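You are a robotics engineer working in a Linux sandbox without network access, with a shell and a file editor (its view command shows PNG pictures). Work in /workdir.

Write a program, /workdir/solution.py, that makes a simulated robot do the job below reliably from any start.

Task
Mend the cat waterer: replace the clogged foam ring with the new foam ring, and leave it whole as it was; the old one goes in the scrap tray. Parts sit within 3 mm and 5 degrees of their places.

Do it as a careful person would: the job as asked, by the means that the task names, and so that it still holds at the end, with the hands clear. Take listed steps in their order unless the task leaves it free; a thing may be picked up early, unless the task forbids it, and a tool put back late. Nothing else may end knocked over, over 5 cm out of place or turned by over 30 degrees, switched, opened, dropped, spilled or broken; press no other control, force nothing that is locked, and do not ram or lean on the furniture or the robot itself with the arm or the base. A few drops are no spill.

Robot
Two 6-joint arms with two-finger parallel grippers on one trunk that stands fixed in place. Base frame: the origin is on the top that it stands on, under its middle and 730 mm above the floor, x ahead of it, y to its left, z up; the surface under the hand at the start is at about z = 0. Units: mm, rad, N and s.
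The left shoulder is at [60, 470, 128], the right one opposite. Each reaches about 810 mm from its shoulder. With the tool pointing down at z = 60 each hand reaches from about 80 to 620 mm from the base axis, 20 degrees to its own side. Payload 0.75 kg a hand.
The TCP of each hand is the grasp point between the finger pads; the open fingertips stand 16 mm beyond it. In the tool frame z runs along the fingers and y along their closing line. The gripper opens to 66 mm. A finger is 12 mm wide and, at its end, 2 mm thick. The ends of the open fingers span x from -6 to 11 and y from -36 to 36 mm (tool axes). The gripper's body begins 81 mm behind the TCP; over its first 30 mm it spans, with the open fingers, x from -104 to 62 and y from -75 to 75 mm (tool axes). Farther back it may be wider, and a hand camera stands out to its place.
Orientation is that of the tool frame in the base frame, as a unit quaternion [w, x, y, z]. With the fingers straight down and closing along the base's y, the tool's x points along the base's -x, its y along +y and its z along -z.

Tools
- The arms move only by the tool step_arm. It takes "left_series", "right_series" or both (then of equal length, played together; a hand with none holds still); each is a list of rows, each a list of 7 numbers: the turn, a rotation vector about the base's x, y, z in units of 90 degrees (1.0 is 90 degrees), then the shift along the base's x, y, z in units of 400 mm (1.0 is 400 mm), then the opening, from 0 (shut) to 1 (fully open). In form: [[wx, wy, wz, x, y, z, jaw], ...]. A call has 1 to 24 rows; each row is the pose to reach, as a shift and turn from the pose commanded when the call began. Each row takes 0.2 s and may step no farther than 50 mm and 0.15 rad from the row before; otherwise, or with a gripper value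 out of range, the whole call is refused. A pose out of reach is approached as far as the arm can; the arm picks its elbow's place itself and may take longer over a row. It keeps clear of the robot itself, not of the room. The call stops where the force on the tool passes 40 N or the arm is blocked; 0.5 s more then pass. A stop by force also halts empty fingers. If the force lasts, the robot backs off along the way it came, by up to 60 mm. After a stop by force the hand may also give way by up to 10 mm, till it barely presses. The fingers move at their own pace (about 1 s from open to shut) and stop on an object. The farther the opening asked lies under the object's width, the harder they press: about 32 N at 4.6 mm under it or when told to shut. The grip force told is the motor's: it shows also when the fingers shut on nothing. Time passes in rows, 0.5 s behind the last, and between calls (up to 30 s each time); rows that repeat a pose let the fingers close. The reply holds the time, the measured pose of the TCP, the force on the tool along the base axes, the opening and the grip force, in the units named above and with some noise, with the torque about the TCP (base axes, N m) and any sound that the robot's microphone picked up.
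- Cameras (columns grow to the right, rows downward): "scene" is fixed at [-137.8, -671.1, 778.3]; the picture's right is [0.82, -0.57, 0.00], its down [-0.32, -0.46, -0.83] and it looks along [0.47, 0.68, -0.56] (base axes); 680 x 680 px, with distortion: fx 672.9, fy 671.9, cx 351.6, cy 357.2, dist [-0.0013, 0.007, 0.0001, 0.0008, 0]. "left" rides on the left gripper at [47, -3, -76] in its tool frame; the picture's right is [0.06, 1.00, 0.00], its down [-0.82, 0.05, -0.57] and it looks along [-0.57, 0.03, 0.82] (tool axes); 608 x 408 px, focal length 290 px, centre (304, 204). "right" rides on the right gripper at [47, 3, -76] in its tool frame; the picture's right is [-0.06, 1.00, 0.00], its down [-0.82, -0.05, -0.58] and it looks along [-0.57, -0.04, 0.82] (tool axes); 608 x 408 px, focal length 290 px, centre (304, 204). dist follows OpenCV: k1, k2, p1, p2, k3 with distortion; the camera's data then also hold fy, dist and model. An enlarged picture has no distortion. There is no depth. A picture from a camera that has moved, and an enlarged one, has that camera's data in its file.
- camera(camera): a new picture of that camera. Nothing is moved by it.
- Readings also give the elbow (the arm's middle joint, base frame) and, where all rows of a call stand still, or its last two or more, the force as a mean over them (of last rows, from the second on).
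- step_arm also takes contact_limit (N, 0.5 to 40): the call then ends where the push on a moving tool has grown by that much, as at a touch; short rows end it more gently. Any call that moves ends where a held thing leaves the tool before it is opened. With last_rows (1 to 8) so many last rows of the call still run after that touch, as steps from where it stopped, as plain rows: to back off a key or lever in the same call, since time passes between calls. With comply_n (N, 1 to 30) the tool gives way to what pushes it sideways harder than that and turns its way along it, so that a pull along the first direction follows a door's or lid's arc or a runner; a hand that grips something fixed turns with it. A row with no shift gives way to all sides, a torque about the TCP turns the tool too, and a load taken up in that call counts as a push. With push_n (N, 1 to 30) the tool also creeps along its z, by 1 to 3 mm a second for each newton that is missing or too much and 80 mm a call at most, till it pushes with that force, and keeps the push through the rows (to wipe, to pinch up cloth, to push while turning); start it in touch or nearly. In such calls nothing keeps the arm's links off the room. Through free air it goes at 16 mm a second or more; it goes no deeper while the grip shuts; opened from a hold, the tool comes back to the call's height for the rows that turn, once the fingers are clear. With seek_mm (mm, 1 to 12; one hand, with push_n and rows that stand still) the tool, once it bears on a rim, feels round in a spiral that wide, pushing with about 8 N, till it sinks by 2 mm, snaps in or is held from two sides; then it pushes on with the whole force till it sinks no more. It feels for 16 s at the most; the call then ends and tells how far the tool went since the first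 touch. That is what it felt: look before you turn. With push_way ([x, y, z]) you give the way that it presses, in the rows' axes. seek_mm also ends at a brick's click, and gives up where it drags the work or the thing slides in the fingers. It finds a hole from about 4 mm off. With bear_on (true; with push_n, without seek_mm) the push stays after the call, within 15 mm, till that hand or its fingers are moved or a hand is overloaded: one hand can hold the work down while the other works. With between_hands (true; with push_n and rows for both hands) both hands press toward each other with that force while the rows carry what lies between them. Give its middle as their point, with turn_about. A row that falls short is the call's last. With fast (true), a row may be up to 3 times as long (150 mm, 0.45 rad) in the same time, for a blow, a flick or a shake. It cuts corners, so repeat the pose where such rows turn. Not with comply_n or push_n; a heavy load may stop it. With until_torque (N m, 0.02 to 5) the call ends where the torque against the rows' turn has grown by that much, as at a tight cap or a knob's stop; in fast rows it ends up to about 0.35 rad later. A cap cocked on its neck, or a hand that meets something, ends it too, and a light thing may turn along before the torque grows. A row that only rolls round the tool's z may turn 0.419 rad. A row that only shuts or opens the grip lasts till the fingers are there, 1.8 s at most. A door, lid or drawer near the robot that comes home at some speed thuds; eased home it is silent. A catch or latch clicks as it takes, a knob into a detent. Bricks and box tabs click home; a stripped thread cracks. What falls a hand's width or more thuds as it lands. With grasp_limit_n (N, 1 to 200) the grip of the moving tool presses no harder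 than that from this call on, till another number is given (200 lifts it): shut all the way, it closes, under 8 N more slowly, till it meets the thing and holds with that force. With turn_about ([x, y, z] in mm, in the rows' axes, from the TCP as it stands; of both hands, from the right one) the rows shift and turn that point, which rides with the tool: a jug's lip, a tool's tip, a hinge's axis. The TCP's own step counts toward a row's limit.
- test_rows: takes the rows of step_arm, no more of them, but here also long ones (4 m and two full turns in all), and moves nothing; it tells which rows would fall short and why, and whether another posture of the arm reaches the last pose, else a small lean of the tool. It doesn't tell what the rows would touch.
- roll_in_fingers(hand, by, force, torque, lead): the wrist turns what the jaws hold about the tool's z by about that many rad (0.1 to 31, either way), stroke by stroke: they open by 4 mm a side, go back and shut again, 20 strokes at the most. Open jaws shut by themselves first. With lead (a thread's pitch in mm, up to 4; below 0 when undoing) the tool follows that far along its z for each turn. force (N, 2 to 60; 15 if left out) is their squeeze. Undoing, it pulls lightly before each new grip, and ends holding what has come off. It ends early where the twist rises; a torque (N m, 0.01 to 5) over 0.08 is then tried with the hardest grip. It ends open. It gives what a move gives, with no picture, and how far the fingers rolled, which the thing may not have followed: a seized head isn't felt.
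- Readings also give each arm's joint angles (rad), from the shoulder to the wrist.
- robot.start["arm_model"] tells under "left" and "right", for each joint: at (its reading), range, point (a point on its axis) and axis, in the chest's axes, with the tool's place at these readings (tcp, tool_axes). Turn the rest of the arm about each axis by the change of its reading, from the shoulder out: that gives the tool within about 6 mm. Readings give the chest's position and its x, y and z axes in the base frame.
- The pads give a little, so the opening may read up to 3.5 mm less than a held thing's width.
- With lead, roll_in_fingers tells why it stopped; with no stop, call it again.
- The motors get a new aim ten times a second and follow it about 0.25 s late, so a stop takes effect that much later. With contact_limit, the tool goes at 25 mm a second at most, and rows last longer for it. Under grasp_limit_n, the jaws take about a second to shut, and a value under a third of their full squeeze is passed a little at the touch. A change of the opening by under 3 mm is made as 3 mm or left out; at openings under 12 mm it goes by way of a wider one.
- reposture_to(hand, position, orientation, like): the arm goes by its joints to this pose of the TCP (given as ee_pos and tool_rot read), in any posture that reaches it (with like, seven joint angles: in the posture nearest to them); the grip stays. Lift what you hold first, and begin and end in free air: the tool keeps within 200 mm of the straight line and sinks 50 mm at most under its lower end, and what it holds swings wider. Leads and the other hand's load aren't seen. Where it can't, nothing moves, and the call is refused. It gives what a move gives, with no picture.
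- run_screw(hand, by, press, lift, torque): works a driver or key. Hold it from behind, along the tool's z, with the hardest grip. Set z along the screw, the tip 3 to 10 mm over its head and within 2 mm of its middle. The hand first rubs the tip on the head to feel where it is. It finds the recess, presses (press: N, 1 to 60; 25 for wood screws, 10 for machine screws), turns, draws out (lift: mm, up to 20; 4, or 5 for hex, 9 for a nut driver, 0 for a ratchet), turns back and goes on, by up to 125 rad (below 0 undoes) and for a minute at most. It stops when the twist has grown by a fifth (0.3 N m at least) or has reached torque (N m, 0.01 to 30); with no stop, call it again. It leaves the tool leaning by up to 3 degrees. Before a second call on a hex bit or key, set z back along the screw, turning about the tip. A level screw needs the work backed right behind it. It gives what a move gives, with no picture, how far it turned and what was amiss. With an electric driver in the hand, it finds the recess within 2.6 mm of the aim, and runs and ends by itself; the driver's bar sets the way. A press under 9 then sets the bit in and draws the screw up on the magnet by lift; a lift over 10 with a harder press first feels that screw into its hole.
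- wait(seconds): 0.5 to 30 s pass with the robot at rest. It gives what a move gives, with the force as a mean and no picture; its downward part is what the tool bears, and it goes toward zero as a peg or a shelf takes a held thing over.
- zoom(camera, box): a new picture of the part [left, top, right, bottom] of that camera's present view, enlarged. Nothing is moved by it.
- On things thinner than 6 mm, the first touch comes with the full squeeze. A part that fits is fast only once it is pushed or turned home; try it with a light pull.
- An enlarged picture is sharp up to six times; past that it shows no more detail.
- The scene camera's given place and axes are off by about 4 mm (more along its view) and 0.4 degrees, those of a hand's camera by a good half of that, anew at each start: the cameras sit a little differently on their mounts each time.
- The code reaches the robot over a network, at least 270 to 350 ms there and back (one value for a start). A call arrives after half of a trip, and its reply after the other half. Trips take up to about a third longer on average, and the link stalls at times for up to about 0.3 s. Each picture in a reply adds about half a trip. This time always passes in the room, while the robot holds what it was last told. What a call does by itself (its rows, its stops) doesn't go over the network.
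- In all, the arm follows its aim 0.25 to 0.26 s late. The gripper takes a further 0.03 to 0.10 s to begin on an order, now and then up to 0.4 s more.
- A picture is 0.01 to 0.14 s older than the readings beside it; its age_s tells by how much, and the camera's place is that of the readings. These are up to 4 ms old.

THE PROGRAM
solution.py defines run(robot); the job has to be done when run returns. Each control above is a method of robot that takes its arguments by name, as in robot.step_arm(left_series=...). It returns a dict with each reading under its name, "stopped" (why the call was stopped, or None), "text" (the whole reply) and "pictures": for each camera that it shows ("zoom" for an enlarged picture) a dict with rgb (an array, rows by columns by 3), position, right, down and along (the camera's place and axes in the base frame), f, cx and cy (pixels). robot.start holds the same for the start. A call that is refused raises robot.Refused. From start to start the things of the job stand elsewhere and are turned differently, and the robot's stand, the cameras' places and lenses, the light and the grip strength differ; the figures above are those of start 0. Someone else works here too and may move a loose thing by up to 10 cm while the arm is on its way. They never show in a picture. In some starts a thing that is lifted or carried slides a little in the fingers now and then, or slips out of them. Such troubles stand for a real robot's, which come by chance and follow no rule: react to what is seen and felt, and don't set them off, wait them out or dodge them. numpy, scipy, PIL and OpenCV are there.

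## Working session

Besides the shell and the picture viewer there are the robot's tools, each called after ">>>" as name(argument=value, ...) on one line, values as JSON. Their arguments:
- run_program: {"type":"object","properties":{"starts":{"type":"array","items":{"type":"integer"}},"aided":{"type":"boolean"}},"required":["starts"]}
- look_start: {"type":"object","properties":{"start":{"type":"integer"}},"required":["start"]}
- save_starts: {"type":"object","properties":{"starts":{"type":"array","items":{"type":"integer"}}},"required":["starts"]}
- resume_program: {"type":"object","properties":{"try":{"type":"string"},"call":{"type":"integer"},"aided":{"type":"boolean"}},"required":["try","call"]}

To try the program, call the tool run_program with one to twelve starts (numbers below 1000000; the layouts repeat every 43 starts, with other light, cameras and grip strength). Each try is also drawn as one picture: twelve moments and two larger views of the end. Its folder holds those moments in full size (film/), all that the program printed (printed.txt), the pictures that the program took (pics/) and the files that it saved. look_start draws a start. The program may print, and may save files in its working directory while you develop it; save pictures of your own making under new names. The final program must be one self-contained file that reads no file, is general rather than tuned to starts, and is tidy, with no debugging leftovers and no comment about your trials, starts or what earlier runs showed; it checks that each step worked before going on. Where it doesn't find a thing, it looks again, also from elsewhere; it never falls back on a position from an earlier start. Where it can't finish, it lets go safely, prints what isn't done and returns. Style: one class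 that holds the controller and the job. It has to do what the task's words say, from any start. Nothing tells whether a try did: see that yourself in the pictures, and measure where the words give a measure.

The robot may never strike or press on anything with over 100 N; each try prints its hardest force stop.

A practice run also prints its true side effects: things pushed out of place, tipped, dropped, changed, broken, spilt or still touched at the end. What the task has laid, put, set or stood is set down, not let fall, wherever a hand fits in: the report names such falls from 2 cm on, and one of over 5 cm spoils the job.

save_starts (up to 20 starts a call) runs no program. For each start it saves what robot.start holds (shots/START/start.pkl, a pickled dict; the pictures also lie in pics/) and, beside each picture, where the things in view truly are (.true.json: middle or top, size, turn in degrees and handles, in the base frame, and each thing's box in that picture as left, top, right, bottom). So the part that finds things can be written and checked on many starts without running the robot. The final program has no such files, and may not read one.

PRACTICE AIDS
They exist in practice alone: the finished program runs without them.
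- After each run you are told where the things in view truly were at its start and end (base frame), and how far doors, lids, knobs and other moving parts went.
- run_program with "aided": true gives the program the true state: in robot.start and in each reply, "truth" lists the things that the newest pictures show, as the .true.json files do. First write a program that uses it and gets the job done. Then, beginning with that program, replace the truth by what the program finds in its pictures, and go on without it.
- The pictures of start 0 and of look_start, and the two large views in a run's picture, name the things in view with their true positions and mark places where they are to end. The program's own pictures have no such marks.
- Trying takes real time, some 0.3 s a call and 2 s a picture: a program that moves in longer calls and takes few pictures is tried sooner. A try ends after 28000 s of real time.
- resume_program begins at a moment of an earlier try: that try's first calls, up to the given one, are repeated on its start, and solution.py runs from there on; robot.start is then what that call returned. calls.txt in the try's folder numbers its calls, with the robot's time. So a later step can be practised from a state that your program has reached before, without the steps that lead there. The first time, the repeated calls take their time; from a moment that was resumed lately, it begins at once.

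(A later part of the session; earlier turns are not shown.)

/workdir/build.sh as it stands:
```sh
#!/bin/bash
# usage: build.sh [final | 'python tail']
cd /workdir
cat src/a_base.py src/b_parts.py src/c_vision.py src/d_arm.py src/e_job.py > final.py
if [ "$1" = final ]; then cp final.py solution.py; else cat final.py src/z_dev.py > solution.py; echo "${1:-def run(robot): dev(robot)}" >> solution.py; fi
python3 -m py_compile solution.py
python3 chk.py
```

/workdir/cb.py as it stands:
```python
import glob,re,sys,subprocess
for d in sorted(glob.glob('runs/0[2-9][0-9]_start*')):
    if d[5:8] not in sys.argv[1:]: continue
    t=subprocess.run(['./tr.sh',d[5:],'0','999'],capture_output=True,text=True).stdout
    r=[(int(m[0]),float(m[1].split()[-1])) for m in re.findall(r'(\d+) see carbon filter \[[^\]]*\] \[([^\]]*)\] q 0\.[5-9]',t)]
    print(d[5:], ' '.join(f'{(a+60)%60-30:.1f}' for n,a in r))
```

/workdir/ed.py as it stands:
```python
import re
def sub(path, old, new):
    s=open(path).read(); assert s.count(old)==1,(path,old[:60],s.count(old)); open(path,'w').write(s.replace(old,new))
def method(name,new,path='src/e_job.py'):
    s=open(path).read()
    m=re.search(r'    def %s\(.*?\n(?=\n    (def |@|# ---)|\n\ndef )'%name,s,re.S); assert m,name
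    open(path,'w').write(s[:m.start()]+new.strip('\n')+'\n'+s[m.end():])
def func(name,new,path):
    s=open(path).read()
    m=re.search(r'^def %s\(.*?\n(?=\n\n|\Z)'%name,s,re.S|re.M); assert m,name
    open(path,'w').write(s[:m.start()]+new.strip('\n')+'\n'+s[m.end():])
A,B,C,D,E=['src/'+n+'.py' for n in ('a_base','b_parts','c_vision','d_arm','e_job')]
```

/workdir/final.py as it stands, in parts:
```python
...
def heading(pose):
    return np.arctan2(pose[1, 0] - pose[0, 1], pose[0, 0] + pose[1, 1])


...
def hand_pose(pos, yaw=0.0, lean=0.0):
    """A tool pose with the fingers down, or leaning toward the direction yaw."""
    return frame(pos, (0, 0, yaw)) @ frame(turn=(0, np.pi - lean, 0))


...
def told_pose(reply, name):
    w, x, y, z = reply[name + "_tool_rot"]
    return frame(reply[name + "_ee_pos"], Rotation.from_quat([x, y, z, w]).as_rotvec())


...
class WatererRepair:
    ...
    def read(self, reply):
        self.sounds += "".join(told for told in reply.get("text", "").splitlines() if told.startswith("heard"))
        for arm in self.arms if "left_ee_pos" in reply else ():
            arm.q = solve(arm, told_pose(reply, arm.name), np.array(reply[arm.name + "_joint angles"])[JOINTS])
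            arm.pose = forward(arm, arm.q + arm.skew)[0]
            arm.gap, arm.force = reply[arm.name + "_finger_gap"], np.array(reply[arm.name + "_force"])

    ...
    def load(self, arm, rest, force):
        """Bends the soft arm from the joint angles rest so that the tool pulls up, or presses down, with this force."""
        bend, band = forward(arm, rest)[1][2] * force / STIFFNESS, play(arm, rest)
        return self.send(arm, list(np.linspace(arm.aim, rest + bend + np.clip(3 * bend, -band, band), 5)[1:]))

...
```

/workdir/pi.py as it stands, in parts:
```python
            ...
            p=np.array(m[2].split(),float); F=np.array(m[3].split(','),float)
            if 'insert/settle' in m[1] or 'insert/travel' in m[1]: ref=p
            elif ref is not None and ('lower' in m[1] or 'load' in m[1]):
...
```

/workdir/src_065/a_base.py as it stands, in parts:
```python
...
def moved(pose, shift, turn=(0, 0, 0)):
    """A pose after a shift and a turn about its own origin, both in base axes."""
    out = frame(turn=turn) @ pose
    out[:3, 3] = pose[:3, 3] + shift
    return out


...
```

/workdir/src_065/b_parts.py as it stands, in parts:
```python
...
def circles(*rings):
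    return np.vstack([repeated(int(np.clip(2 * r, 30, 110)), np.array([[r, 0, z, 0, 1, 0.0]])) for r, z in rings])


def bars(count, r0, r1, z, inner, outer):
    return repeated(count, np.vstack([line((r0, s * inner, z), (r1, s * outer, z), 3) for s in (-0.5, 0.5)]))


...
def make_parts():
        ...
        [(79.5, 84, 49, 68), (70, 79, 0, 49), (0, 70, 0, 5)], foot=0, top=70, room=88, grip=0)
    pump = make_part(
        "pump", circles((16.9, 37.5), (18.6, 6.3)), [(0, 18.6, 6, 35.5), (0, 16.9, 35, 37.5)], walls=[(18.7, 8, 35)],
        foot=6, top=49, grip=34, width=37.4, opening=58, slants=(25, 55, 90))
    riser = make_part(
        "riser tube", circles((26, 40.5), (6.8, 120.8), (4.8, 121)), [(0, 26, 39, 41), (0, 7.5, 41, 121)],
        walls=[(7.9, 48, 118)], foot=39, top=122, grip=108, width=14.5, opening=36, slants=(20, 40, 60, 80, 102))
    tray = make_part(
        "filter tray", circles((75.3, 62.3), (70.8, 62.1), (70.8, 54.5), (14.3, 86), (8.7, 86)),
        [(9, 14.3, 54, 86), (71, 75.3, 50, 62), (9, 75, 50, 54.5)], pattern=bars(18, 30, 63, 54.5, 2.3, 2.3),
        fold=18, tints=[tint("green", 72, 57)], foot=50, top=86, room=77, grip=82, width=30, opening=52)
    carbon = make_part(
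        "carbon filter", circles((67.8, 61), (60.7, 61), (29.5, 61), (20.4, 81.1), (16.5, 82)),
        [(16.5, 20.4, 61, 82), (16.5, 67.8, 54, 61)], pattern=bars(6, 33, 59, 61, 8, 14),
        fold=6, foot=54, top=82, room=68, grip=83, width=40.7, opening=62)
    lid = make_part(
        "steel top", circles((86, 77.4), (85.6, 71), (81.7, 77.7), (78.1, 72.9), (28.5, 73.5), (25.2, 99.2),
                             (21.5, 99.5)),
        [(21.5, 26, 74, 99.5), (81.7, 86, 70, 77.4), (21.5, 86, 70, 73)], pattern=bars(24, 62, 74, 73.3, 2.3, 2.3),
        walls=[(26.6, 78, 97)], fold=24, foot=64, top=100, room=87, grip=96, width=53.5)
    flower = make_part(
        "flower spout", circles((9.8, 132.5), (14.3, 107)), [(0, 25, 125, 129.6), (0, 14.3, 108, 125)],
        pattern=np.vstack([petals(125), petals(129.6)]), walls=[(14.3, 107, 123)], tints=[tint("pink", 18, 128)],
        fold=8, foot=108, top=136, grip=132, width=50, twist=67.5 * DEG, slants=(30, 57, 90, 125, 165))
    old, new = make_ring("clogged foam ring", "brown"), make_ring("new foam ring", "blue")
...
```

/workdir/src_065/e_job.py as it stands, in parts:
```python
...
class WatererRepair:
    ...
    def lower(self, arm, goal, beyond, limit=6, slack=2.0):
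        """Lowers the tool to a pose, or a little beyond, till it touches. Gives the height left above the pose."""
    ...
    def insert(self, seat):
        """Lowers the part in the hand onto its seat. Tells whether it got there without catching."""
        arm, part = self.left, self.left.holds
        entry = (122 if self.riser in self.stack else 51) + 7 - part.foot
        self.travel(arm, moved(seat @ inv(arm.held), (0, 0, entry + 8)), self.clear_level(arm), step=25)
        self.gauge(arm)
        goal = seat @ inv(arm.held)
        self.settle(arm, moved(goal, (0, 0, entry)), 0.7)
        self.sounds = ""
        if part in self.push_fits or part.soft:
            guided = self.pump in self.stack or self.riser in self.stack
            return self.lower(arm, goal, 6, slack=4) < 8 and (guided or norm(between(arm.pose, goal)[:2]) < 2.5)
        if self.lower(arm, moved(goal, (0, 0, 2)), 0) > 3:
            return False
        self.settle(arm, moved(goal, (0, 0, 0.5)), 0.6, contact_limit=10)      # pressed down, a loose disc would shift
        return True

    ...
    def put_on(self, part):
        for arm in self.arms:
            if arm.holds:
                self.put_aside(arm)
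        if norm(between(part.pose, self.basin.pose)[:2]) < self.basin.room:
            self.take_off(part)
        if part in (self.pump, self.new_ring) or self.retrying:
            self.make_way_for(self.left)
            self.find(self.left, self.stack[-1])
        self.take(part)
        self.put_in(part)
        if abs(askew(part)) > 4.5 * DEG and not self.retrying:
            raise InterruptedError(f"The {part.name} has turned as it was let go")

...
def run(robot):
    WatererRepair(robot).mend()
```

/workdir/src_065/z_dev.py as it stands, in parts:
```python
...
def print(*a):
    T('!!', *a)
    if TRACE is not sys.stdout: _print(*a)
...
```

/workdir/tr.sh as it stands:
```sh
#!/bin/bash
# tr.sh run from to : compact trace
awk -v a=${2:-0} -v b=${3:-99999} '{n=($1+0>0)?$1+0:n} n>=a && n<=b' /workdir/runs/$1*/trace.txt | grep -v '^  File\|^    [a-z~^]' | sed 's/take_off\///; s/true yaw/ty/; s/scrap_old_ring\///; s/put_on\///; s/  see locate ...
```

View /workdir/o.png

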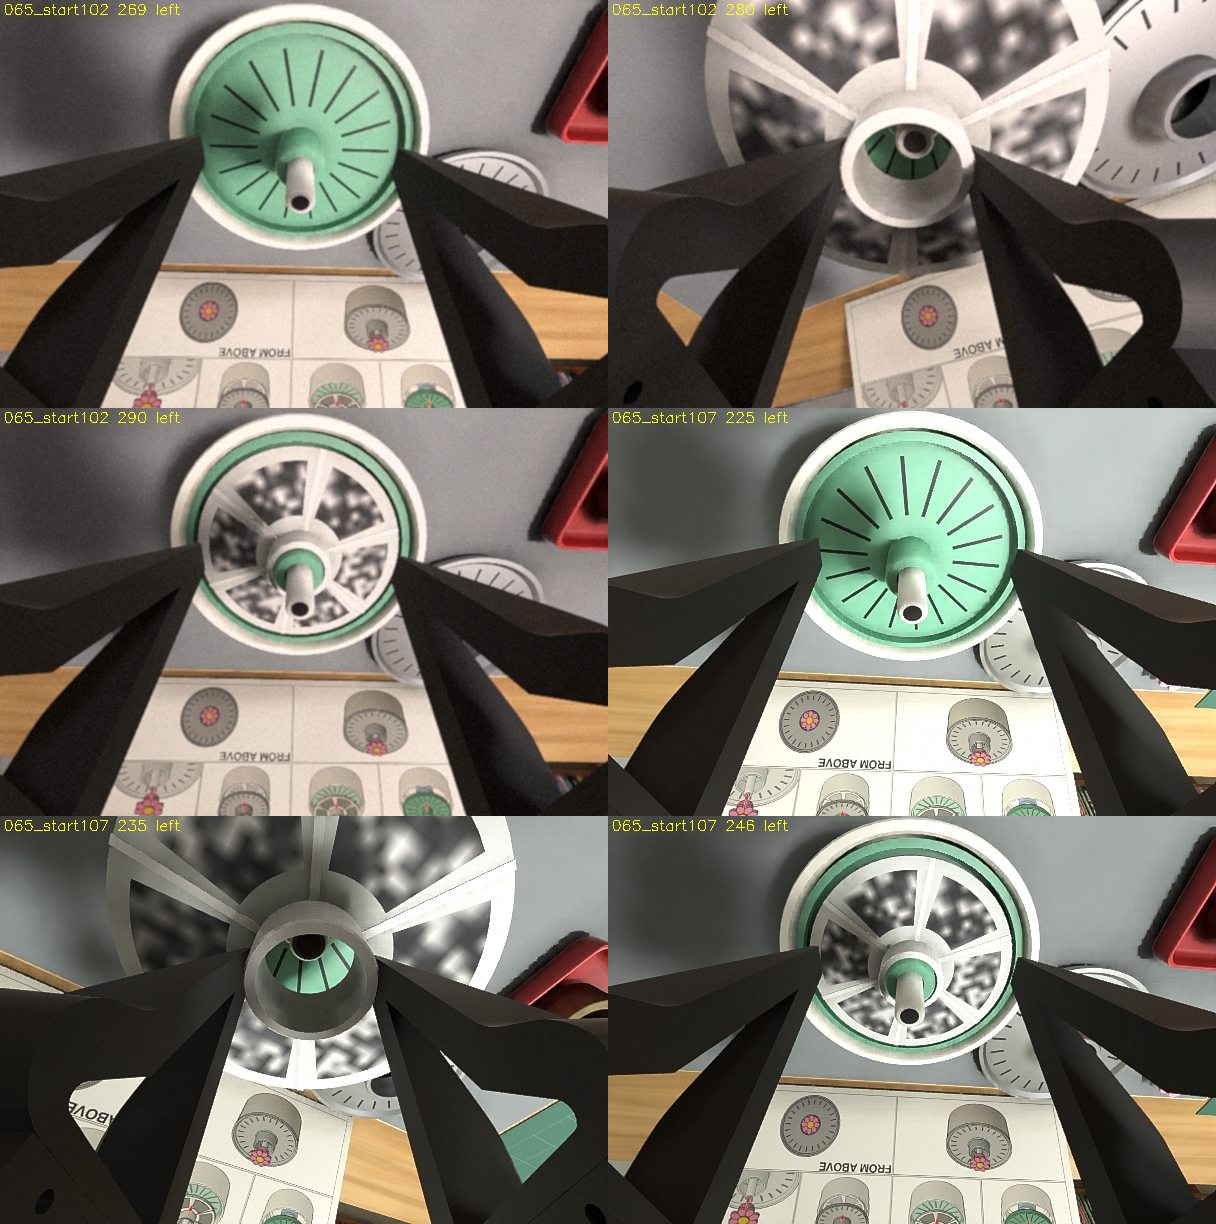

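```bash
cd /workdir && cat > cb2.py <<'EOF'
import glob,re,sys,subprocess,numpy as np
name=sys.argv[1]; fold={'carbon filter':60,'filter tray':20,'steel top':15}[name]
def nums(s): return [float(x) for x in re.findall(r'-?\d+\.?\d*',s)]
rows=[]
for d in sorted(glob.glob('runs/0[2-9][0-9]_start*')):
    if d[5:8] not in sys.argv[2:]: continue
    L=subprocess.run(['./tr.sh',d[5:],'0','1999'],capture_output=True,text=True).stdout.split('\n')
    for i,l in enumerate(L):
        if 'put_in/insert/travel' in l and f'see {name}' in L[i+1]:
            hand=nums(re.findall(r'\[[^\]]*\]',l)[0]); p,a=[nums(x) for x in re.findall(r'\[[^\]]*\]',L[i+1])[:2]]
            j=i+2
            while j<len(L) and 'release/set_jaw' not in L[j] and 'insert/travel' not in L[j]: j+=1
            if j>=len(L) or 'release' not in L[j]: continue
            h2,F=[nums(x) for x in re.findall(r'\[[^\]]*\]',L[j-1])[:2]]; h3=nums(re.findall(r'\[[^\]]*\]',L[j])[0])
            k=j
            while f'see {name}' not in L[k]: k+=1
            p2,a2=[nums(x) for x in re.findall(r'\[[^\]]*\]',L[k])[:2]]; b=nums(re.findall(r'\[[^\]]*\]',L[k-1])[0])
            spin=(a2[2]-a[2]+fold/2)%fold-fold/2
            rows.append((abs(spin),f"{d[5:]:14s} spin {spin:5.1f} tilt {a[0]:4.1f} {a[1]:4.1f} relz {h2[2]-hand[2]+p[2]-b[2]:4.1f} Fz {F[2]:5.1f} hand moves {np.round(np.subtract(h3,h2),1)} end dz {p2[2]-b[2]:.1f}"))
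rows.sort(reverse=True); print(len(rows))
for r in rows[:int(__import__('os').environ.get('N',40))]: print(r[1])
EOF
N=45 python3 cb2.py "carbon filter" 035 041 051 053 055 065
```

```text
73
065_start107   spin  23.8 tilt  0.3  0.8 relz  0.9 Fz   1.5 hand moves [ 0.6  1.1 -2.4] end dz 2.1
065_start102   spin  21.2 tilt -0.1  1.2 relz  1.2 Fz   2.3 hand moves [ 0.9 -1.6 -1.3] end dz 2.5
053_start85    spin   7.8 tilt  0.6  1.2 relz  1.0 Fz   4.0 hand moves [ 0.  -0.1  0. ] end dz 2.2
055_start100   spin  -7.5 tilt  0.5  1.2 relz  0.9 Fz   2.6 hand moves [ 0.1  0.1 -0.1] end dz 2.6
051_start76    spin   4.7 tilt  0.1  1.4 relz  1.3 Fz   2.5 hand moves [-0.7  0.2 -0.1] end dz 2.1
053_start81    spin   3.4 tilt  0.3  1.3 relz  0.9 Fz   0.9 hand moves [ 0.1 -0.3 -0.1] end dz 2.2
055_start92    spin   3.3 tilt  0.9  0.5 relz  0.9 Fz   2.0 hand moves [ 0.9  1.  -0.3] end dz 2.1
035_start41    spin   3.2 tilt  0.3  1.2 relz  0.5 Fz   7.6 hand moves [ 0.6 -0.4 -2.1] end dz 2.3
055_start97    spin   3.1 tilt -0.2  1.3 relz  1.7 Fz   3.4 hand moves [-0.2 -0.2  0.1] end dz 2.5
051_start73    spin  -2.5 tilt  0.0  1.0 relz  0.7 Fz   2.7 hand moves [ 0.3 -0.2 -0.2] end dz 2.5
065_start110   spin   2.3 tilt  0.1  0.8 relz -0.5 Fz   0.2 hand moves [ 0.4 -0.4  0. ] end dz 2.3
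035_start47    spin   2.1 tilt  0.2  0.8 relz  0.6 Fz   1.2 hand moves [ 1.5  0.3 -1.4] end dz 2.1
053_start80    spin  -0.8 tilt  0.3  0.2 relz  1.1 Fz   5.8 hand moves [ 0.  -0.1  0. ] end dz 2.3
065_start105   spin   0.7 tilt  0.1  1.4 relz  1.2 Fz   0.3 hand moves [-0.5  0.1 -0.3] end dz 2.4
053_start79    spin   0.7 tilt -0.2  1.2 relz  0.4 Fz   0.1 hand moves [ 0. -1.  0.] end dz 2.5
051_start70    spin  -0.6 tilt -0.2  0.9 relz  0.5 Fz  -0.1 hand moves [-0.2  0.1  0.1] end dz 2.4
041_start56    spin  -0.6 tilt  0.4  0.7 relz  1.5 Fz  -0.0 hand moves [ 0.2  0.2 -0.3] end dz 2.4
035_start42    spin   0.6 tilt  0.1  0.9 relz  2.8 Fz   1.0 hand moves [ 0.   0.2 -1.6] end dz 2.2
055_start90    spin   0.6 tilt  0.2  1.1 relz  0.5 Fz   3.2 hand moves [0.  0.4 0. ] end dz 2.2
041_start55    spin  -0.6 tilt  0.2  1.0 relz  1.0 Fz   2.4 hand moves [-0.1 -0.1  0. ] end dz 2.4
053_start87    spin   0.5 tilt  0.5  0.4 relz  0.3 Fz   3.8 hand moves [ 1.   0.1 -0.5] end dz 2.4
053_start85    spin  -0.5 tilt  0.9  0.4 relz  1.4 Fz   1.5 hand moves [-0.5  0.3 -2.1] end dz 2.2
051_start74    spin  -0.5 tilt  0.6  0.4 relz  1.4 Fz   0.2 hand moves [ 0.2 -0.1  0. ] end dz 2.4
051_start71    spin   0.5 tilt -0.5  0.8 relz  0.6 Fz   5.2 hand moves [-0.5 -0.4  0. ] end dz 2.3
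051_start68    spin  -0.5 tilt  0.2  0.9 relz  1.0 Fz  -0.4 hand moves [-0.2 -0.2  0. ] end dz 2.1
065_start112   spin  -0.4 tilt  0.5  1.1 relz  0.7 Fz   5.3 hand moves [-0.1 -0.2 -3.3] end dz 2.3
055_start95    spin   0.4 tilt  0.4  1.2 relz  0.8 Fz  -0.7 hand moves [0.  0.1 1.1] end dz 2.2
041_start53    spin   0.4 tilt  0.2  1.3 relz  1.1 Fz   2.5 hand moves [ 0.  -0.3 -0.5] end dz 2.1
053_start78    spin   0.4 tilt -0.1  1.4 relz  1.2 Fz   0.2 hand moves [ 0.7 -0.3 -0.2] end dz 2.2
053_start77    spin   0.4 tilt  0.5  0.7 relz  0.9 Fz   5.3 hand moves [-0.3  0.4 -0.1] end dz 2.3
051_start69    spin   0.4 tilt -0.0  1.5 relz  1.1 Fz   3.1 hand moves [-0.9 -1.2 -2. ] end dz 2.4
035_start50    spin   0.4 tilt  0.3  0.2 relz  0.8 Fz   1.3 hand moves [-0.2 -0.3 -1.4] end dz 2.4
065_start103   spin   0.3 tilt -0.2  1.2 relz  0.2 Fz   2.4 hand moves [-0.2 -0.6 -1. ] end dz 2.3
055_start94    spin  -0.3 tilt  0.7  0.7 relz  0.5 Fz   1.9 hand moves [ 0.1 -0.1  0. ] end dz 2.4
051_start67    spin   0.3 tilt  0.4  0.9 relz  1.0 Fz   3.3 hand moves [ 0.3 -0.4  0. ] end dz 2.2
035_start51    spin   0.3 tilt  0.7  0.5 relz  1.1 Fz   0.4 hand moves [ 0.5  0.5 -0.1] end dz 2.2
035_start49    spin   0.3 tilt  0.7  0.6 relz  0.7 Fz   1.2 hand moves [0.7 0.5 0. ] end dz 2.0
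053_start84    spin   0.3 tilt  0.2  0.8 relz  0.6 Fz   0.8 hand moves [0.9 0.6 0.2] end dz 2.3
035_start52    spin   0.3 tilt  0.5  0.8 relz  1.5 Fz   1.3 hand moves [-0.3 -0.2 -2.5] end dz 2.2
053_start86    spin   0.2 tilt  0.4  1.0 relz  0.4 Fz   1.9 hand moves [ 0.2 -0.3 -1.1] end dz 2.3
035_start44    spin  -0.2 tilt  1.1  1.6 relz  1.5 Fz   3.0 hand moves [-0.3  0.2 -2.1] end dz 2.3
065_start111   spin  -0.2 tilt -0.0  1.4 relz  1.2 Fz   1.3 hand moves [0. 0. 0.] end dz 2.5
065_start109   spin   0.2 tilt  0.3  0.4 relz  1.3 Fz   1.1 hand moves [ 0.   0.  -0.3] end dz 2.5
065_start104   spin   0.2 tilt  0.5  1.4 relz  2.5 Fz  -0.7 hand moves [-0.3 -0.4  0. ] end dz 2.4
065_start101   spin  -0.2 tilt  0.3  1.2 relz  0.9 Fz   3.8 hand moves [-0.6  0.4  0. ] end dz 2.3
```

```bash
cd /workdir && cat > solution.py <<'EOF'
import numpy as np
def run(robot):
    def show(tag):
        r=robot.camera(camera='scene')
        print(tag, r['time'], [(t['name'][:6], t['centre'], t.get('yaw'), t.get('tilt')) for t in r['truth'] if t['name'] in ('carbon filter','filter tray')])
    show('a'); show('b'); show('c')
    for i in range(4):
        robot.wait(seconds=3); show('w')
EOF
grep -n "^24[0-5]\b" runs/065_start107/calls.txt | cut -c1-200
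```

```text
240:240 505.7 s step_arm
241:241 507.5 s step_arm
242:242 509.3 s step_arm
243:243 511.1 s step_arm
244:244 513.6 s step_arm
245:245 516.6 s step_arm
```

>>> resume_program(try="065_start107", call=243, aided=true)

```text
start 107: the program crashed; ended at 512 s after 1 calls; force stops 0; side effects: none; picture: runs/066_start107/film.png
truly, at the start (base frame, mm): new foam ring middle [215.0, -56.0, 25.0], turned -81.0 degrees; filter tray middle [360.0, 150.0, 77.0], turned -90.0 degrees; carbon filter middle [360.0, 150.0, 77.0], turned -90.0 degrees; steel top middle [360.0, 150.0, 91.0], turned -90.0 degrees; riser tube middle [360.0, 150.0, 90.0], turned -90.0 degrees; flower spout middle [360.0, 150.0, 131.0], turned -90.0 degrees; scrap top [310.0, 420.0, 13.0], turned -90.0 degrees; red shorts middle [304.0, -429.0, 34.0], its own corners (two of the hem, then the upper outer ends) [[258.0, -419.0, 1.0], [267.0, -548.0, 1.0], [371.0, -547.0, 5.0], [397.0, -399.0, 2.0]], the middle of its top edge [324.0, -505.0, 1.0], 18% lying open; scrap tray middle [310.0, 420.0, 22.0], turned -90.0 degrees; waterer basin middle [360.0, 150.0, 44.0], turned -90.0 degrees; grey project board middle [360.0, 150.0, 5.0], turned -90.0 degrees; address label middle [240.0, 660.0, 77.0], turned -90.0 degrees
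truly, at the end (base frame, mm): filter tray middle [361.0, 150.0, 77.0], turned -93.0 degrees; carbon filter middle [362.0, 151.0, 77.0], turned -66.0 degrees; steel top middle [457.0, 318.0, 27.0], turned -90.0 degrees; riser tube middle [361.0, 150.0, 90.0], turned -91.0 degrees; flower spout middle [490.0, 468.0, 23.0], turned -90.0 degrees; clogged foam ring middle [313.0, 418.0, 29.0], turned -91.0 degrees; scrap top [310.0, 420.0, 13.0], turned -90.0 degrees; waterer basin middle [361.0, 150.0, 44.0], turned -91.0 degrees; grey project board middle [360.0, 150.0, 5.0], turned -90.0 degrees; scrap tray middle [310.0, 420.0, 22.0], turned -90.0 degrees; cat waterer leaflet middle [657.0, 150.0, 133.0], turned -90.0 degrees; red shorts middle [304.0, -429.0, 34.0], its own corners (two of the hem, then the upper outer ends) [[258.0, -419.0, 1.0], [267.0, -548.0, 1.0], [371.0, -547.0, 5.0], [397.0, -399.0, 2.0]], the middle of its top edge [324.0, -505.0, 1.0], 18% lying open
Traceback (most recent call last):
  File "solution.py", line 6, in run
    show('a'); show('b'); show('c')
    ~~~~^^^^^
  File "solution.py", line 5, in show
    print(tag, r['time'], [(t['name'][:6], t['centre'], t.get('yaw'), t.get('tilt')) for t in r['truth'] if t['name'] in ('carbon filter','filter tray')])
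               ~^^^^^^^^
KeyError: 'time'
```

```bash
cd /workdir && cat > solution.py <<'EOF'
import numpy as np
def run(robot):
    def show(tag):
        r=robot.camera(camera='left')
        print(tag, [(t['name'][:6], t['centre'], t.get('yaw'), t.get('tilt')) for t in r['truth'] if t['name'] in ('carbon filter','filter tray')])
    def jaw(g,**k):
        r=robot.step_arm(left_series=[[0,0,0,0,0,0,g/66]]*3,**k); print(r['left_ee_pos'],r['left_force'],r['left_finger_gap'],r['left_grip_force'])
    show('a')
    jaw(0,grasp_limit_n=10); show('10')
    jaw(0,grasp_limit_n=3); show('3')
    jaw(0,grasp_limit_n=1); show('1')
    jaw(44); show('44')
    jaw(62); show('62')
    for i in range(2):
        robot.wait(seconds=3); show('w')
EOF
```

```text
(no output)
```

>>> resume_program(try="065_start107", call=242, aided=true)

```text
start 107: the program ran to its end; ended at 528 s after 15 calls; force stops 0; side effects: none; picture: runs/067_start107/film.png
truly, at the start (base frame, mm): new foam ring middle [215.0, -56.0, 25.0], turned -81.0 degrees; filter tray middle [360.0, 150.0, 77.0], turned -90.0 degrees; carbon filter middle [360.0, 150.0, 77.0], turned -90.0 degrees; steel top middle [360.0, 150.0, 91.0], turned -90.0 degrees; riser tube middle [360.0, 150.0, 90.0], turned -90.0 degrees; flower spout middle [360.0, 150.0, 131.0], turned -90.0 degrees; scrap top [310.0, 420.0, 13.0], turned -90.0 degrees; red shorts middle [304.0, -429.0, 34.0], its own corners (two of the hem, then the upper outer ends) [[258.0, -419.0, 1.0], [267.0, -548.0, 1.0], [371.0, -547.0, 5.0], [397.0, -399.0, 2.0]], the middle of its top edge [324.0, -505.0, 1.0], 18% lying open; scrap tray middle [310.0, 420.0, 22.0], turned -90.0 degrees; waterer basin middle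 [360.0, 150.0, 44.0], turned -90.0 degrees; grey project board middle [360.0, 150.0, 5.0], turned -90.0 degrees; address label middle [240.0, 660.0, 77.0], turned -90.0 degrees
truly, at the end (base frame, mm): filter tray middle [361.0, 150.0, 77.0], turned -93.0 degrees; carbon filter middle [362.0, 151.0, 77.0], turned -66.0 degrees; steel top middle [457.0, 318.0, 27.0], turned -90.0 degrees; riser tube middle [361.0, 150.0, 90.0], turned -91.0 degrees; flower spout middle [490.0, 468.0, 23.0], turned -90.0 degrees; clogged foam ring middle [313.0, 418.0, 29.0], turned -91.0 degrees; scrap top [310.0, 420.0, 13.0], turned -90.0 degrees; waterer basin middle [361.0, 150.0, 44.0], turned -91.0 degrees; grey project board middle [360.0, 150.0, 5.0], turned -90.0 degrees; scrap tray middle [310.0, 420.0, 22.0], turned -90.0 degrees; cat waterer leaflet middle [657.0, 150.0, 133.0], turned -90.0 degrees; red shorts middle [304.0, -429.0, 34.0], its own corners (two of the hem, then the upper outer ends) [[258.0, -419.0, 1.0], [267.0, -548.0, 1.0], [371.0, -547.0, 5.0], [397.0, -399.0, 2.0]], the middle of its top edge [324.0, -505.0, 1.0], 18% lying open
a [('filter', [361.0, 150.0, 77.0], -93.0, 0), ('carbon', [362.0, 151.0, 80.0], -66.0, 2)]
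[364.4, 153.3, 92.3] [-4.1, 1.3, 1.2] 40.7 12.1
10 [('filter', [361.0, 150.0, 77.0], -93.0, 0), ('carbon', [363.0, 151.0, 79.0], -66.0, 2)]
[364.4, 153.4, 91.8] [-3.2, 3.1, -0.7] 41.1 3.8
3 [('filter', [361.0, 150.0, 77.0], -93.0, 0), ('carbon', [362.0, 151.0, 78.0], -66.0, 1)]
[364.4, 153.5, 91.8] [-2.6, 1.5, 0.6] 41.1 3.8
1 [('filter', [361.0, 150.0, 77.0], -93.0, 0), ('carbon', [363.0, 151.0, 78.0], -66.0, 1)]
[364.9, 154.0, 91.6] [-2.5, 1.9, -0.3] 44.0 0.0
44 [('filter', [361.0, 150.0, 77.0], -93.0, 0), ('carbon', [362.0, 151.0, 77.0], -66.0, 0)]
[364.4, 153.6, 91.1] [-1.3, 0.6, 0.9] 62.2 0.0
62 [('filter', [361.0, 150.0, 77.0], -93.0, 0), ('carbon', [362.0, 151.0, 77.0], -66.0, 0)]
w [('filter', [361.0, 150.0, 77.0], -93.0, 0), ('carbon', [362.0, 151.0, 77.0], -66.0, 0)]
w [('filter', [361.0, 150.0, 77.0], -93.0, 0), ('carbon', [362.0, 151.0, 77.0], -66.0, 0)]
```

```bash
cd /workdir && cat > t67.py <<'EOF'
import pickle,sys,numpy as np
exec(open('final.py').read())
np.set_printoptions(precision=1,suppress=True,linewidth=200)
log=pickle.load(open(f'runs/{sys.argv[1]}/log.pkl','rb'))
for n in range(int(sys.argv[2]),int(sys.argv[3])):
    name,kw,r=log[n]
    if 'left_ee_pos' in r:
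        p=told_pose(r,'left')@hand_pose((0,0,0))
        print(n,len(kw.get('left_series',[])),p[:3,3],np.degrees([-p[1,2],p[0,2],heading(p)]),r['left_force'],r['left_ft_torque'],r['left_finger_gap'],[l for l in r['text'].split('\n') if l.startswith('heard')])
EOF
python3 t67.py 065_start107 232 245; python3 t67.py 065_start102 277 289
```

```text
232 3 [105.4 176.6  30.9] [ 0.9 -0.7 26.2] [-1.2, 0.6, 7.9] [0.2, 0.11, 0.0] 40.3 []
233 17 [106.8 176.4 174.7] [ 0.8 -0.9 27.1] [-0.2, 0.0, -1.6] [-0.11, -0.03, 0.01] 40.3 []
234 15 [364.8 153.7 169.3] [ 1.6  0.4 27.3] [-2.5, 4.0, -2.4] [-0.05, -0.11, 0.03] 40.3 []
236 3 [365.  153.1 170.4] [ 1.3 -0.4 27. ] [3.5, -3.4, 1.0] [0.08, 0.1, 0.01] 40.3 []
237 3 [364.8 153.7 168.7] [ 1.3 -0.6 27.1] [2.9, -4.1, 0.5] [0.06, 0.1, -0.02] 40.3 []
238 24 [362.3 155.4  93.6] [ 1.3 -0.5 26.9] [0.8, -0.3, 3.2] [0.23, 0.17, 0.04] 40.3 []
239 3 [363.  154.3  93.6] [ 1.2 -0.4 26.9] [-4.3, 2.9, 1.9] [0.16, 0.01, 0.02] 40.3 []
240 3 [365.  152.6  93.5] [ 1.3 -0.4 26.5] [-2.6, 3.2, 2.1] [0.0, -0.05, 0.03] 40.3 []
241 3 [363.8 153.1  93.4] [ 0.9 -0.4 26.8] [3.1, -4.1, -1.0] [0.03, 0.02, -0.02] 40.3 []
242 3 [363.9 153.1  93.5] [ 0.9 -0.4 27. ] [-2.4, 0.6, 1.6] [-0.11, 0.08, 0.0] 40.3 []
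243 3 [364.5 154.2  91.1] [ 1.6 -0.2 26.8] [-2.6, 3.1, -0.6] [-0.1, -0.08, -0.02] 62.5 []
244 8 [366.2 153.6 147.3] [ 1.8  0.1 27.2] [0.2, -0.7, -2.3] [-0.07, -0.15, 0.01] 62.5 []
277 3 [100.6 218.1  29.9] [ -0.2  -1.6 -33.6] [0.6, -1.2, 0.4] [0.0, 0.03, -0.01] 40.2 []
278 17 [ 99.7 219.  172.2] [  0.3  -2.  -32.8] [0.4, -1.2, -2.9] [-0.11, 0.02, -0.02] 40.2 []
279 15 [359.9 196.4 167.5] [  1.   -0.7 -32.8] [-2.0, 2.6, -0.8] [0.03, -0.02, 0.04] 40.2 []
281 3 [364.3 197.3 168.3] [  1.2  -1.9 -31.8] [-1.5, 0.8, -0.3] [0.04, 0.05, 0.01] 40.2 []
282 3 [364.6 196.2 168. ] [  1.   -1.9 -31.8] [-0.7, 0.6, -0.5] [0.11, 0.03, 0.03] 40.2 []
283 3 [364.5 196.  168. ] [  1.   -1.9 -31.8] [1.4, -1.9, -2.2] [-0.01, -0.08, 0.02] 40.2 []
284 3 [364.5 196.  168. ] [  1.   -1.9 -31.8] [2.4, -2.5, 0.4] [0.06, 0.02, 0.01] 40.2 []
285 24 [361.7 198.2  95.6] [  0.9  -1.7 -31.8] [0.0, -0.6, 1.3] [0.02, 0.03, 0.02] 40.2 []
286 3 [364.  196.2  93.3] [  1.   -1.8 -32.2] [-2.9, 2.7, 2.5] [0.06, 0.02, 0.04] 40.2 []
287 3 [364.8 194.6  92. ] [  0.8  -1.9 -32.6] [0.6, 0.4, 1.1] [0.07, 0.05, -0.02] 61.9 []
288 8 [365.5 194.6 145. ] [  1.1  -1.6 -32.3] [0.6, 0.7, -2.4] [-0.06, -0.07, 0.04] 61.9 []
```

```bash
cd /workdir && cat > solution.py <<'EOF'
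import numpy as np, pickle
def run(robot):
    log=pickle.load(open('/workdir/runs/065_start107/log.pkl','rb'))
    def show(tag):
        r=robot.camera(camera='left')
        print(tag, [(t['name'][:6], t['centre'], t.get('yaw'), t.get('tilt')) for t in r['truth'] if t['name'] in ('carbon filter','filter tray')])
    show('a')
    for n in range(239,244):
        r=robot.step_arm(**log[n][1]); print(r['left_ee_pos'],r['left_force'],end=' '); show(n)
EOF
```

```text
(no output)
```

>>> resume_program(try="065_start107", call=238, aided=true)

```text
start 107: the program ran to its end; ended at 514 s after 11 calls; force stops 0; side effects: none; picture: runs/068_start107/film.png
truly, at the start (base frame, mm): new foam ring middle [215.0, -56.0, 25.0], turned -81.0 degrees; filter tray middle [360.0, 150.0, 77.0], turned -90.0 degrees; carbon filter middle [360.0, 150.0, 77.0], turned -90.0 degrees; steel top middle [360.0, 150.0, 91.0], turned -90.0 degrees; riser tube middle [360.0, 150.0, 90.0], turned -90.0 degrees; flower spout middle [360.0, 150.0, 131.0], turned -90.0 degrees; scrap top [310.0, 420.0, 13.0], turned -90.0 degrees; red shorts middle [304.0, -429.0, 34.0], its own corners (two of the hem, then the upper outer ends) [[258.0, -419.0, 1.0], [267.0, -548.0, 1.0], [371.0, -547.0, 5.0], [397.0, -399.0, 2.0]], the middle of its top edge [324.0, -505.0, 1.0], 18% lying open; scrap tray middle [310.0, 420.0, 22.0], turned -90.0 degrees; waterer basin middle [360.0, 150.0, 44.0], turned -90.0 degrees; grey project board middle [360.0, 150.0, 5.0], turned -90.0 degrees; address label middle [240.0, 660.0, 77.0], turned -90.0 degrees
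truly, at the end (base frame, mm): filter tray middle [361.0, 150.0, 77.0], turned -91.0 degrees; carbon filter middle [362.0, 150.0, 77.0], turned -90.0 degrees; steel top middle [457.0, 318.0, 27.0], turned -90.0 degrees; riser tube middle [360.0, 150.0, 90.0], turned -91.0 degrees; flower spout middle [490.0, 468.0, 23.0], turned -90.0 degrees; clogged foam ring middle [313.0, 418.0, 29.0], turned -91.0 degrees; scrap top [310.0, 420.0, 13.0], turned -90.0 degrees; waterer basin middle [360.0, 150.0, 44.0], turned -91.0 degrees; grey project board middle [360.0, 150.0, 5.0], turned -90.0 degrees; scrap tray middle [310.0, 420.0, 22.0], turned -90.0 degrees; cat waterer leaflet middle [657.0, 150.0, 133.0], turned -90.0 degrees; red shorts middle [304.0, -429.0, 34.0], its own corners (two of the hem, then the upper outer ends) [[258.0, -419.0, 1.0], [267.0, -548.0, 1.0], [371.0, -547.0, 5.0], [397.0, -399.0, 2.0]], the middle of its top edge [324.0, -505.0, 1.0], 18% lying open
a [('filter', [360.0, 151.0, 77.0], -91.0, 0), ('carbon', [359.0, 152.0, 77.0], -90.0, 0)]
[363.2, 154.4, 93.6] [-3.6, 2.0, 2.0] 239 [('filter', [360.0, 151.0, 77.0], -91.0, 0), ('carbon', [360.0, 151.0, 77.0], -90.0, 0)]
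[364.9, 152.6, 93.5] [-3.7, 3.0, 2.6] 240 [('filter', [360.0, 150.0, 77.0], -91.0, 0), ('carbon', [362.0, 149.0, 77.0], -90.0, 0)]
[364.5, 153.5, 93.5] [2.5, -4.1, 0.3] 241 [('filter', [361.0, 150.0, 77.0], -91.0, 0), ('carbon', [361.0, 150.0, 77.0], -90.0, 0)]
[364.8, 154.0, 93.7] [-0.8, 0.5, 1.3] 242 [('filter', [361.0, 150.0, 77.0], -91.0, 0), ('carbon', [362.0, 150.0, 77.0], -90.0, 0)]
[364.7, 154.0, 91.2] [-2.0, 2.5, -0.7] 243 [('filter', [361.0, 150.0, 77.0], -91.0, 0), ('carbon', [362.0, 150.0, 77.0], -90.0, 0)]
```

```bash
cd /workdir && cat >> cb2.py <<'EOF'
A=np.array([[float(x) for x in re.findall(r'(?:tilt|relz|Fz|dz) +(-?[\d.]+)',r[1])]+[float(re.findall(r'tilt +\S+ +(\S+)',r[1])[0])] for r in rows])
print('tiltx relz Fz enddz tilty', np.round(np.median(A,0),2), np.round(A.std(0),2))
EOF
for p in "carbon filter" "filter tray" "steel top"; do N=4 python3 cb2.py "$p" 035 041 051 053 055 065; done
```

```text
73
065_start107   spin  23.8 tilt  0.3  0.8 relz  0.9 Fz   1.5 hand moves [ 0.6  1.1 -2.4] end dz 2.1
065_start102   spin  21.2 tilt -0.1  1.2 relz  1.2 Fz   2.3 hand moves [ 0.9 -1.6 -1.3] end dz 2.5
053_start85    spin   7.8 tilt  0.6  1.2 relz  1.0 Fz   4.0 hand moves [ 0.  -0.1  0. ] end dz 2.2
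055_start100   spin  -7.5 tilt  0.5  1.2 relz  0.9 Fz   2.6 hand moves [ 0.1  0.1 -0.1] end dz 2.6
tiltx relz Fz enddz tilty [0.3 0.9 1.5 2.3 0.9] [0.31 0.5  1.89 0.14 0.36]
69
051_start72    spin  -2.1 tilt  0.4  4.4 relz  1.3 Fz   7.8 hand moves [-0.1 -0.4  0.2] end dz 0.9
051_start73    spin   2.0 tilt  0.7  0.8 relz  0.2 Fz   1.2 hand moves [ 0.8  0.6 -0.6] end dz 0.9
053_start86    spin  -1.7 tilt  0.9  0.5 relz  0.2 Fz   0.8 hand moves [-0.7 -0.1 -1.2] end dz 1.0
051_start71    spin  -1.4 tilt  0.3  0.3 relz  0.9 Fz   0.0 hand moves [ 1.9  1.9 -0.2] end dz 1.0
tiltx relz Fz enddz tilty [0.6 0.3 1.6 1.  0.8] [0.37 0.5  2.29 0.16 0.58]
69
055_start90    spin   3.7 tilt  0.4 -0.4 relz  0.8 Fz  -0.7 hand moves [ 0.4 -0.2  0. ] end dz 0.1
053_start86    spin   2.8 tilt  0.6 -0.8 relz -0.4 Fz  -2.4 hand moves [-0.1 -0.3  0.2] end dz 0.0
041_start59    spin  -1.3 tilt  0.8 -0.8 relz -0.5 Fz  -0.1 hand moves [-0.1 -0.1  0. ] end dz 0.1
065_start101   spin  -1.2 tilt  0.4 -0.7 relz -0.7 Fz   2.6 hand moves [-0.6  0.6 -0.1] end dz 0.1
tiltx relz Fz enddz tilty [ 0.6 -0.6 -0.5  0.  -0.4] [0.25 0.73 2.39 0.09 0.36]
```

```bash
cd /workdir && cat > e9.py <<'EOF'
from ed import *
sub(B,'''circles((67.8, 61), (60.7, 61), (29.5, 61), (20.4, 81.1), (16.5, 82)),
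        [(16.5, 20.4, 61, 82), (16.5, 67.8, 54, 61)], pattern=bars(6, 33, 59, 61, 8, 14),
        fold=6, foot=54, top=82, room=68, grip=83,''','''circles((67.8, 62.3), (60.7, 62.3), (29.5, 62.3), (20.4, 82.4), (16.5, 83.3)),
        [(16.5, 20.4, 62.3, 83.3), (16.5, 67.8, 55, 62.3)], pattern=bars(6, 33, 59, 62.3, 8, 14),
        fold=6, foot=55, top=83, room=68, grip=84.3,''')
sub(E,'moved(goal, (0, 0, 0.5)), 0.6','moved(goal, (0, 0, 1.5)), 0.6')
sub(E,'if self.lower(arm, moved(goal, (0, 0, 2)), 0) > 3:','if self.lower(arm, moved(goal, (0, 0, 2.5)), 0) > 2.5:')
sub(E,'has turned as it was let go','has turned on its seat')
EOF
python3 e9.py && ./build.sh && n=$(grep -B1 "not in its place" runs/065_start110/trace.txt | head -1 | cut -d' ' -f1); ./tr.sh 065_start110 $((n-22)) $((n+1)) | cut -c1-160
```

```text
238 L take/grasp/close_on/settle [98.9 174.3 58. ] F [0.73, -0.84, 2.01] gap 62.0 0.1 
239 L take/grasp/close_on/lower [99.1 174.4 28.3] F [0.21, -0.38, 1.86] gap 62.0 0.1 
240 L take/grasp/close_on/set_jaw [99. 174. 27.6] F [-0.12, -0.16, 2.01] gap 40.6 32.9 
241 L take/grasp/rise [98.5 172.5 170.9] F [-0.12, -0.1, -2.91] gap 40.6 32.5 
242 L put_in/insert/travel [359.2 148.8 163.8] F [-3.46, 3.26, -1.93] gap 40.6 32.9 
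243 see carbon filter [355.4 150.5 80.9] [0.1 0.8 -28.9] q 0.64 
244 L put_in/insert/settle [360.7 148.5 165.8] F [-0.57, 0.79, -2.22] gap 40.6 32.6 
245 L put_in/insert/lower [360.1 150.7 119.7] F [-1.9, 2.0, -1.6] gap 40.6 33.0 row 16: touch
246 L put_in/insert/lower [360.8 149. 93.3] F [0.7, -0.88, 1.23] gap 40.6 32.9 
247 L put_in/insert/settle [360.5 148.1 91.6] F [3.07, -3.24, 1.32] gap 40.6 33.0 
248 L put_in/insert/settle [359.2 149.8 90. ] F [-0.88, 1.23, 2.56] gap 40.6 33.1 
249 L put_in/insert/settle [360.2 148.9 90. ] F [1.99, -2.5, 0.17] gap 40.6 32.7 
250 L put_in/release/set_jaw [360.6 148.5 90. ] F [2.01, -2.65, -0.45] gap 62.4 0.0 
251 L put_in/release/rise [361.8 147.4 142.9] F [-0.27, 0.15, -2.27] gap 62.4 0.1 
252 L put_in/sits/find/travel [319. 149.2 179.9] F [1.59, -1.64, 1.85] gap 65.9 0.0 
253 see waterer [356. 149.8 9.9] [0. 0. -26.5] q 0.46 
253 ref waterer [358.3 151. 7.6] [0. 0. -26.5] q 0.66 
253 see carbon filter [356. 149.8 9.9] [0.1 -0. -26.6] q 0.72 
254 L put_in/press/travel [358.1 149. 143.9] F [0.36, -1.17, 1.39] gap 30.8 0.1 
255 L put_in/press/settle [358. 148.8 130.8] F [0.82, -0.61, 1.52] gap 30.8 0.0 
256 L put_in/press/lower [356.5 150.2 109.6] F [-3.7, 2.2, -1.5] gap 30.8 0.0 row 9: touch
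257 L put_in/press/lower [356.4 150.1 108.8] F [1.0, 0.1, 5.1] gap 30.8 0.0 row 2: touch
258 L put_in/press [358.3 148.2 141.5] F [0.22, 0.15, -2.35] gap 30.8 0.0 
259 L put_in/sits/find/travel [317.3 148. 182.1] F [1.91, -1.64, 1.55] gap 65.9 0.0 
260 see waterer [356. 149.6 9.9] [0.2 -0.1 -26.4] q 0.46 
260 ref waterer [358.2 150.7 7.8] [0. -0. -26.4] q 0.64 
260 see carbon filter [355.9 149.5 10.1] [0.2 -0. -26.5] q 0.72 
!! The carbon filter is not in its place.
261 L withdraw/set_jaw [317.2 148. 182.1] F [1.19, -1.54, 1.75] gap 65.9 0.0 
```

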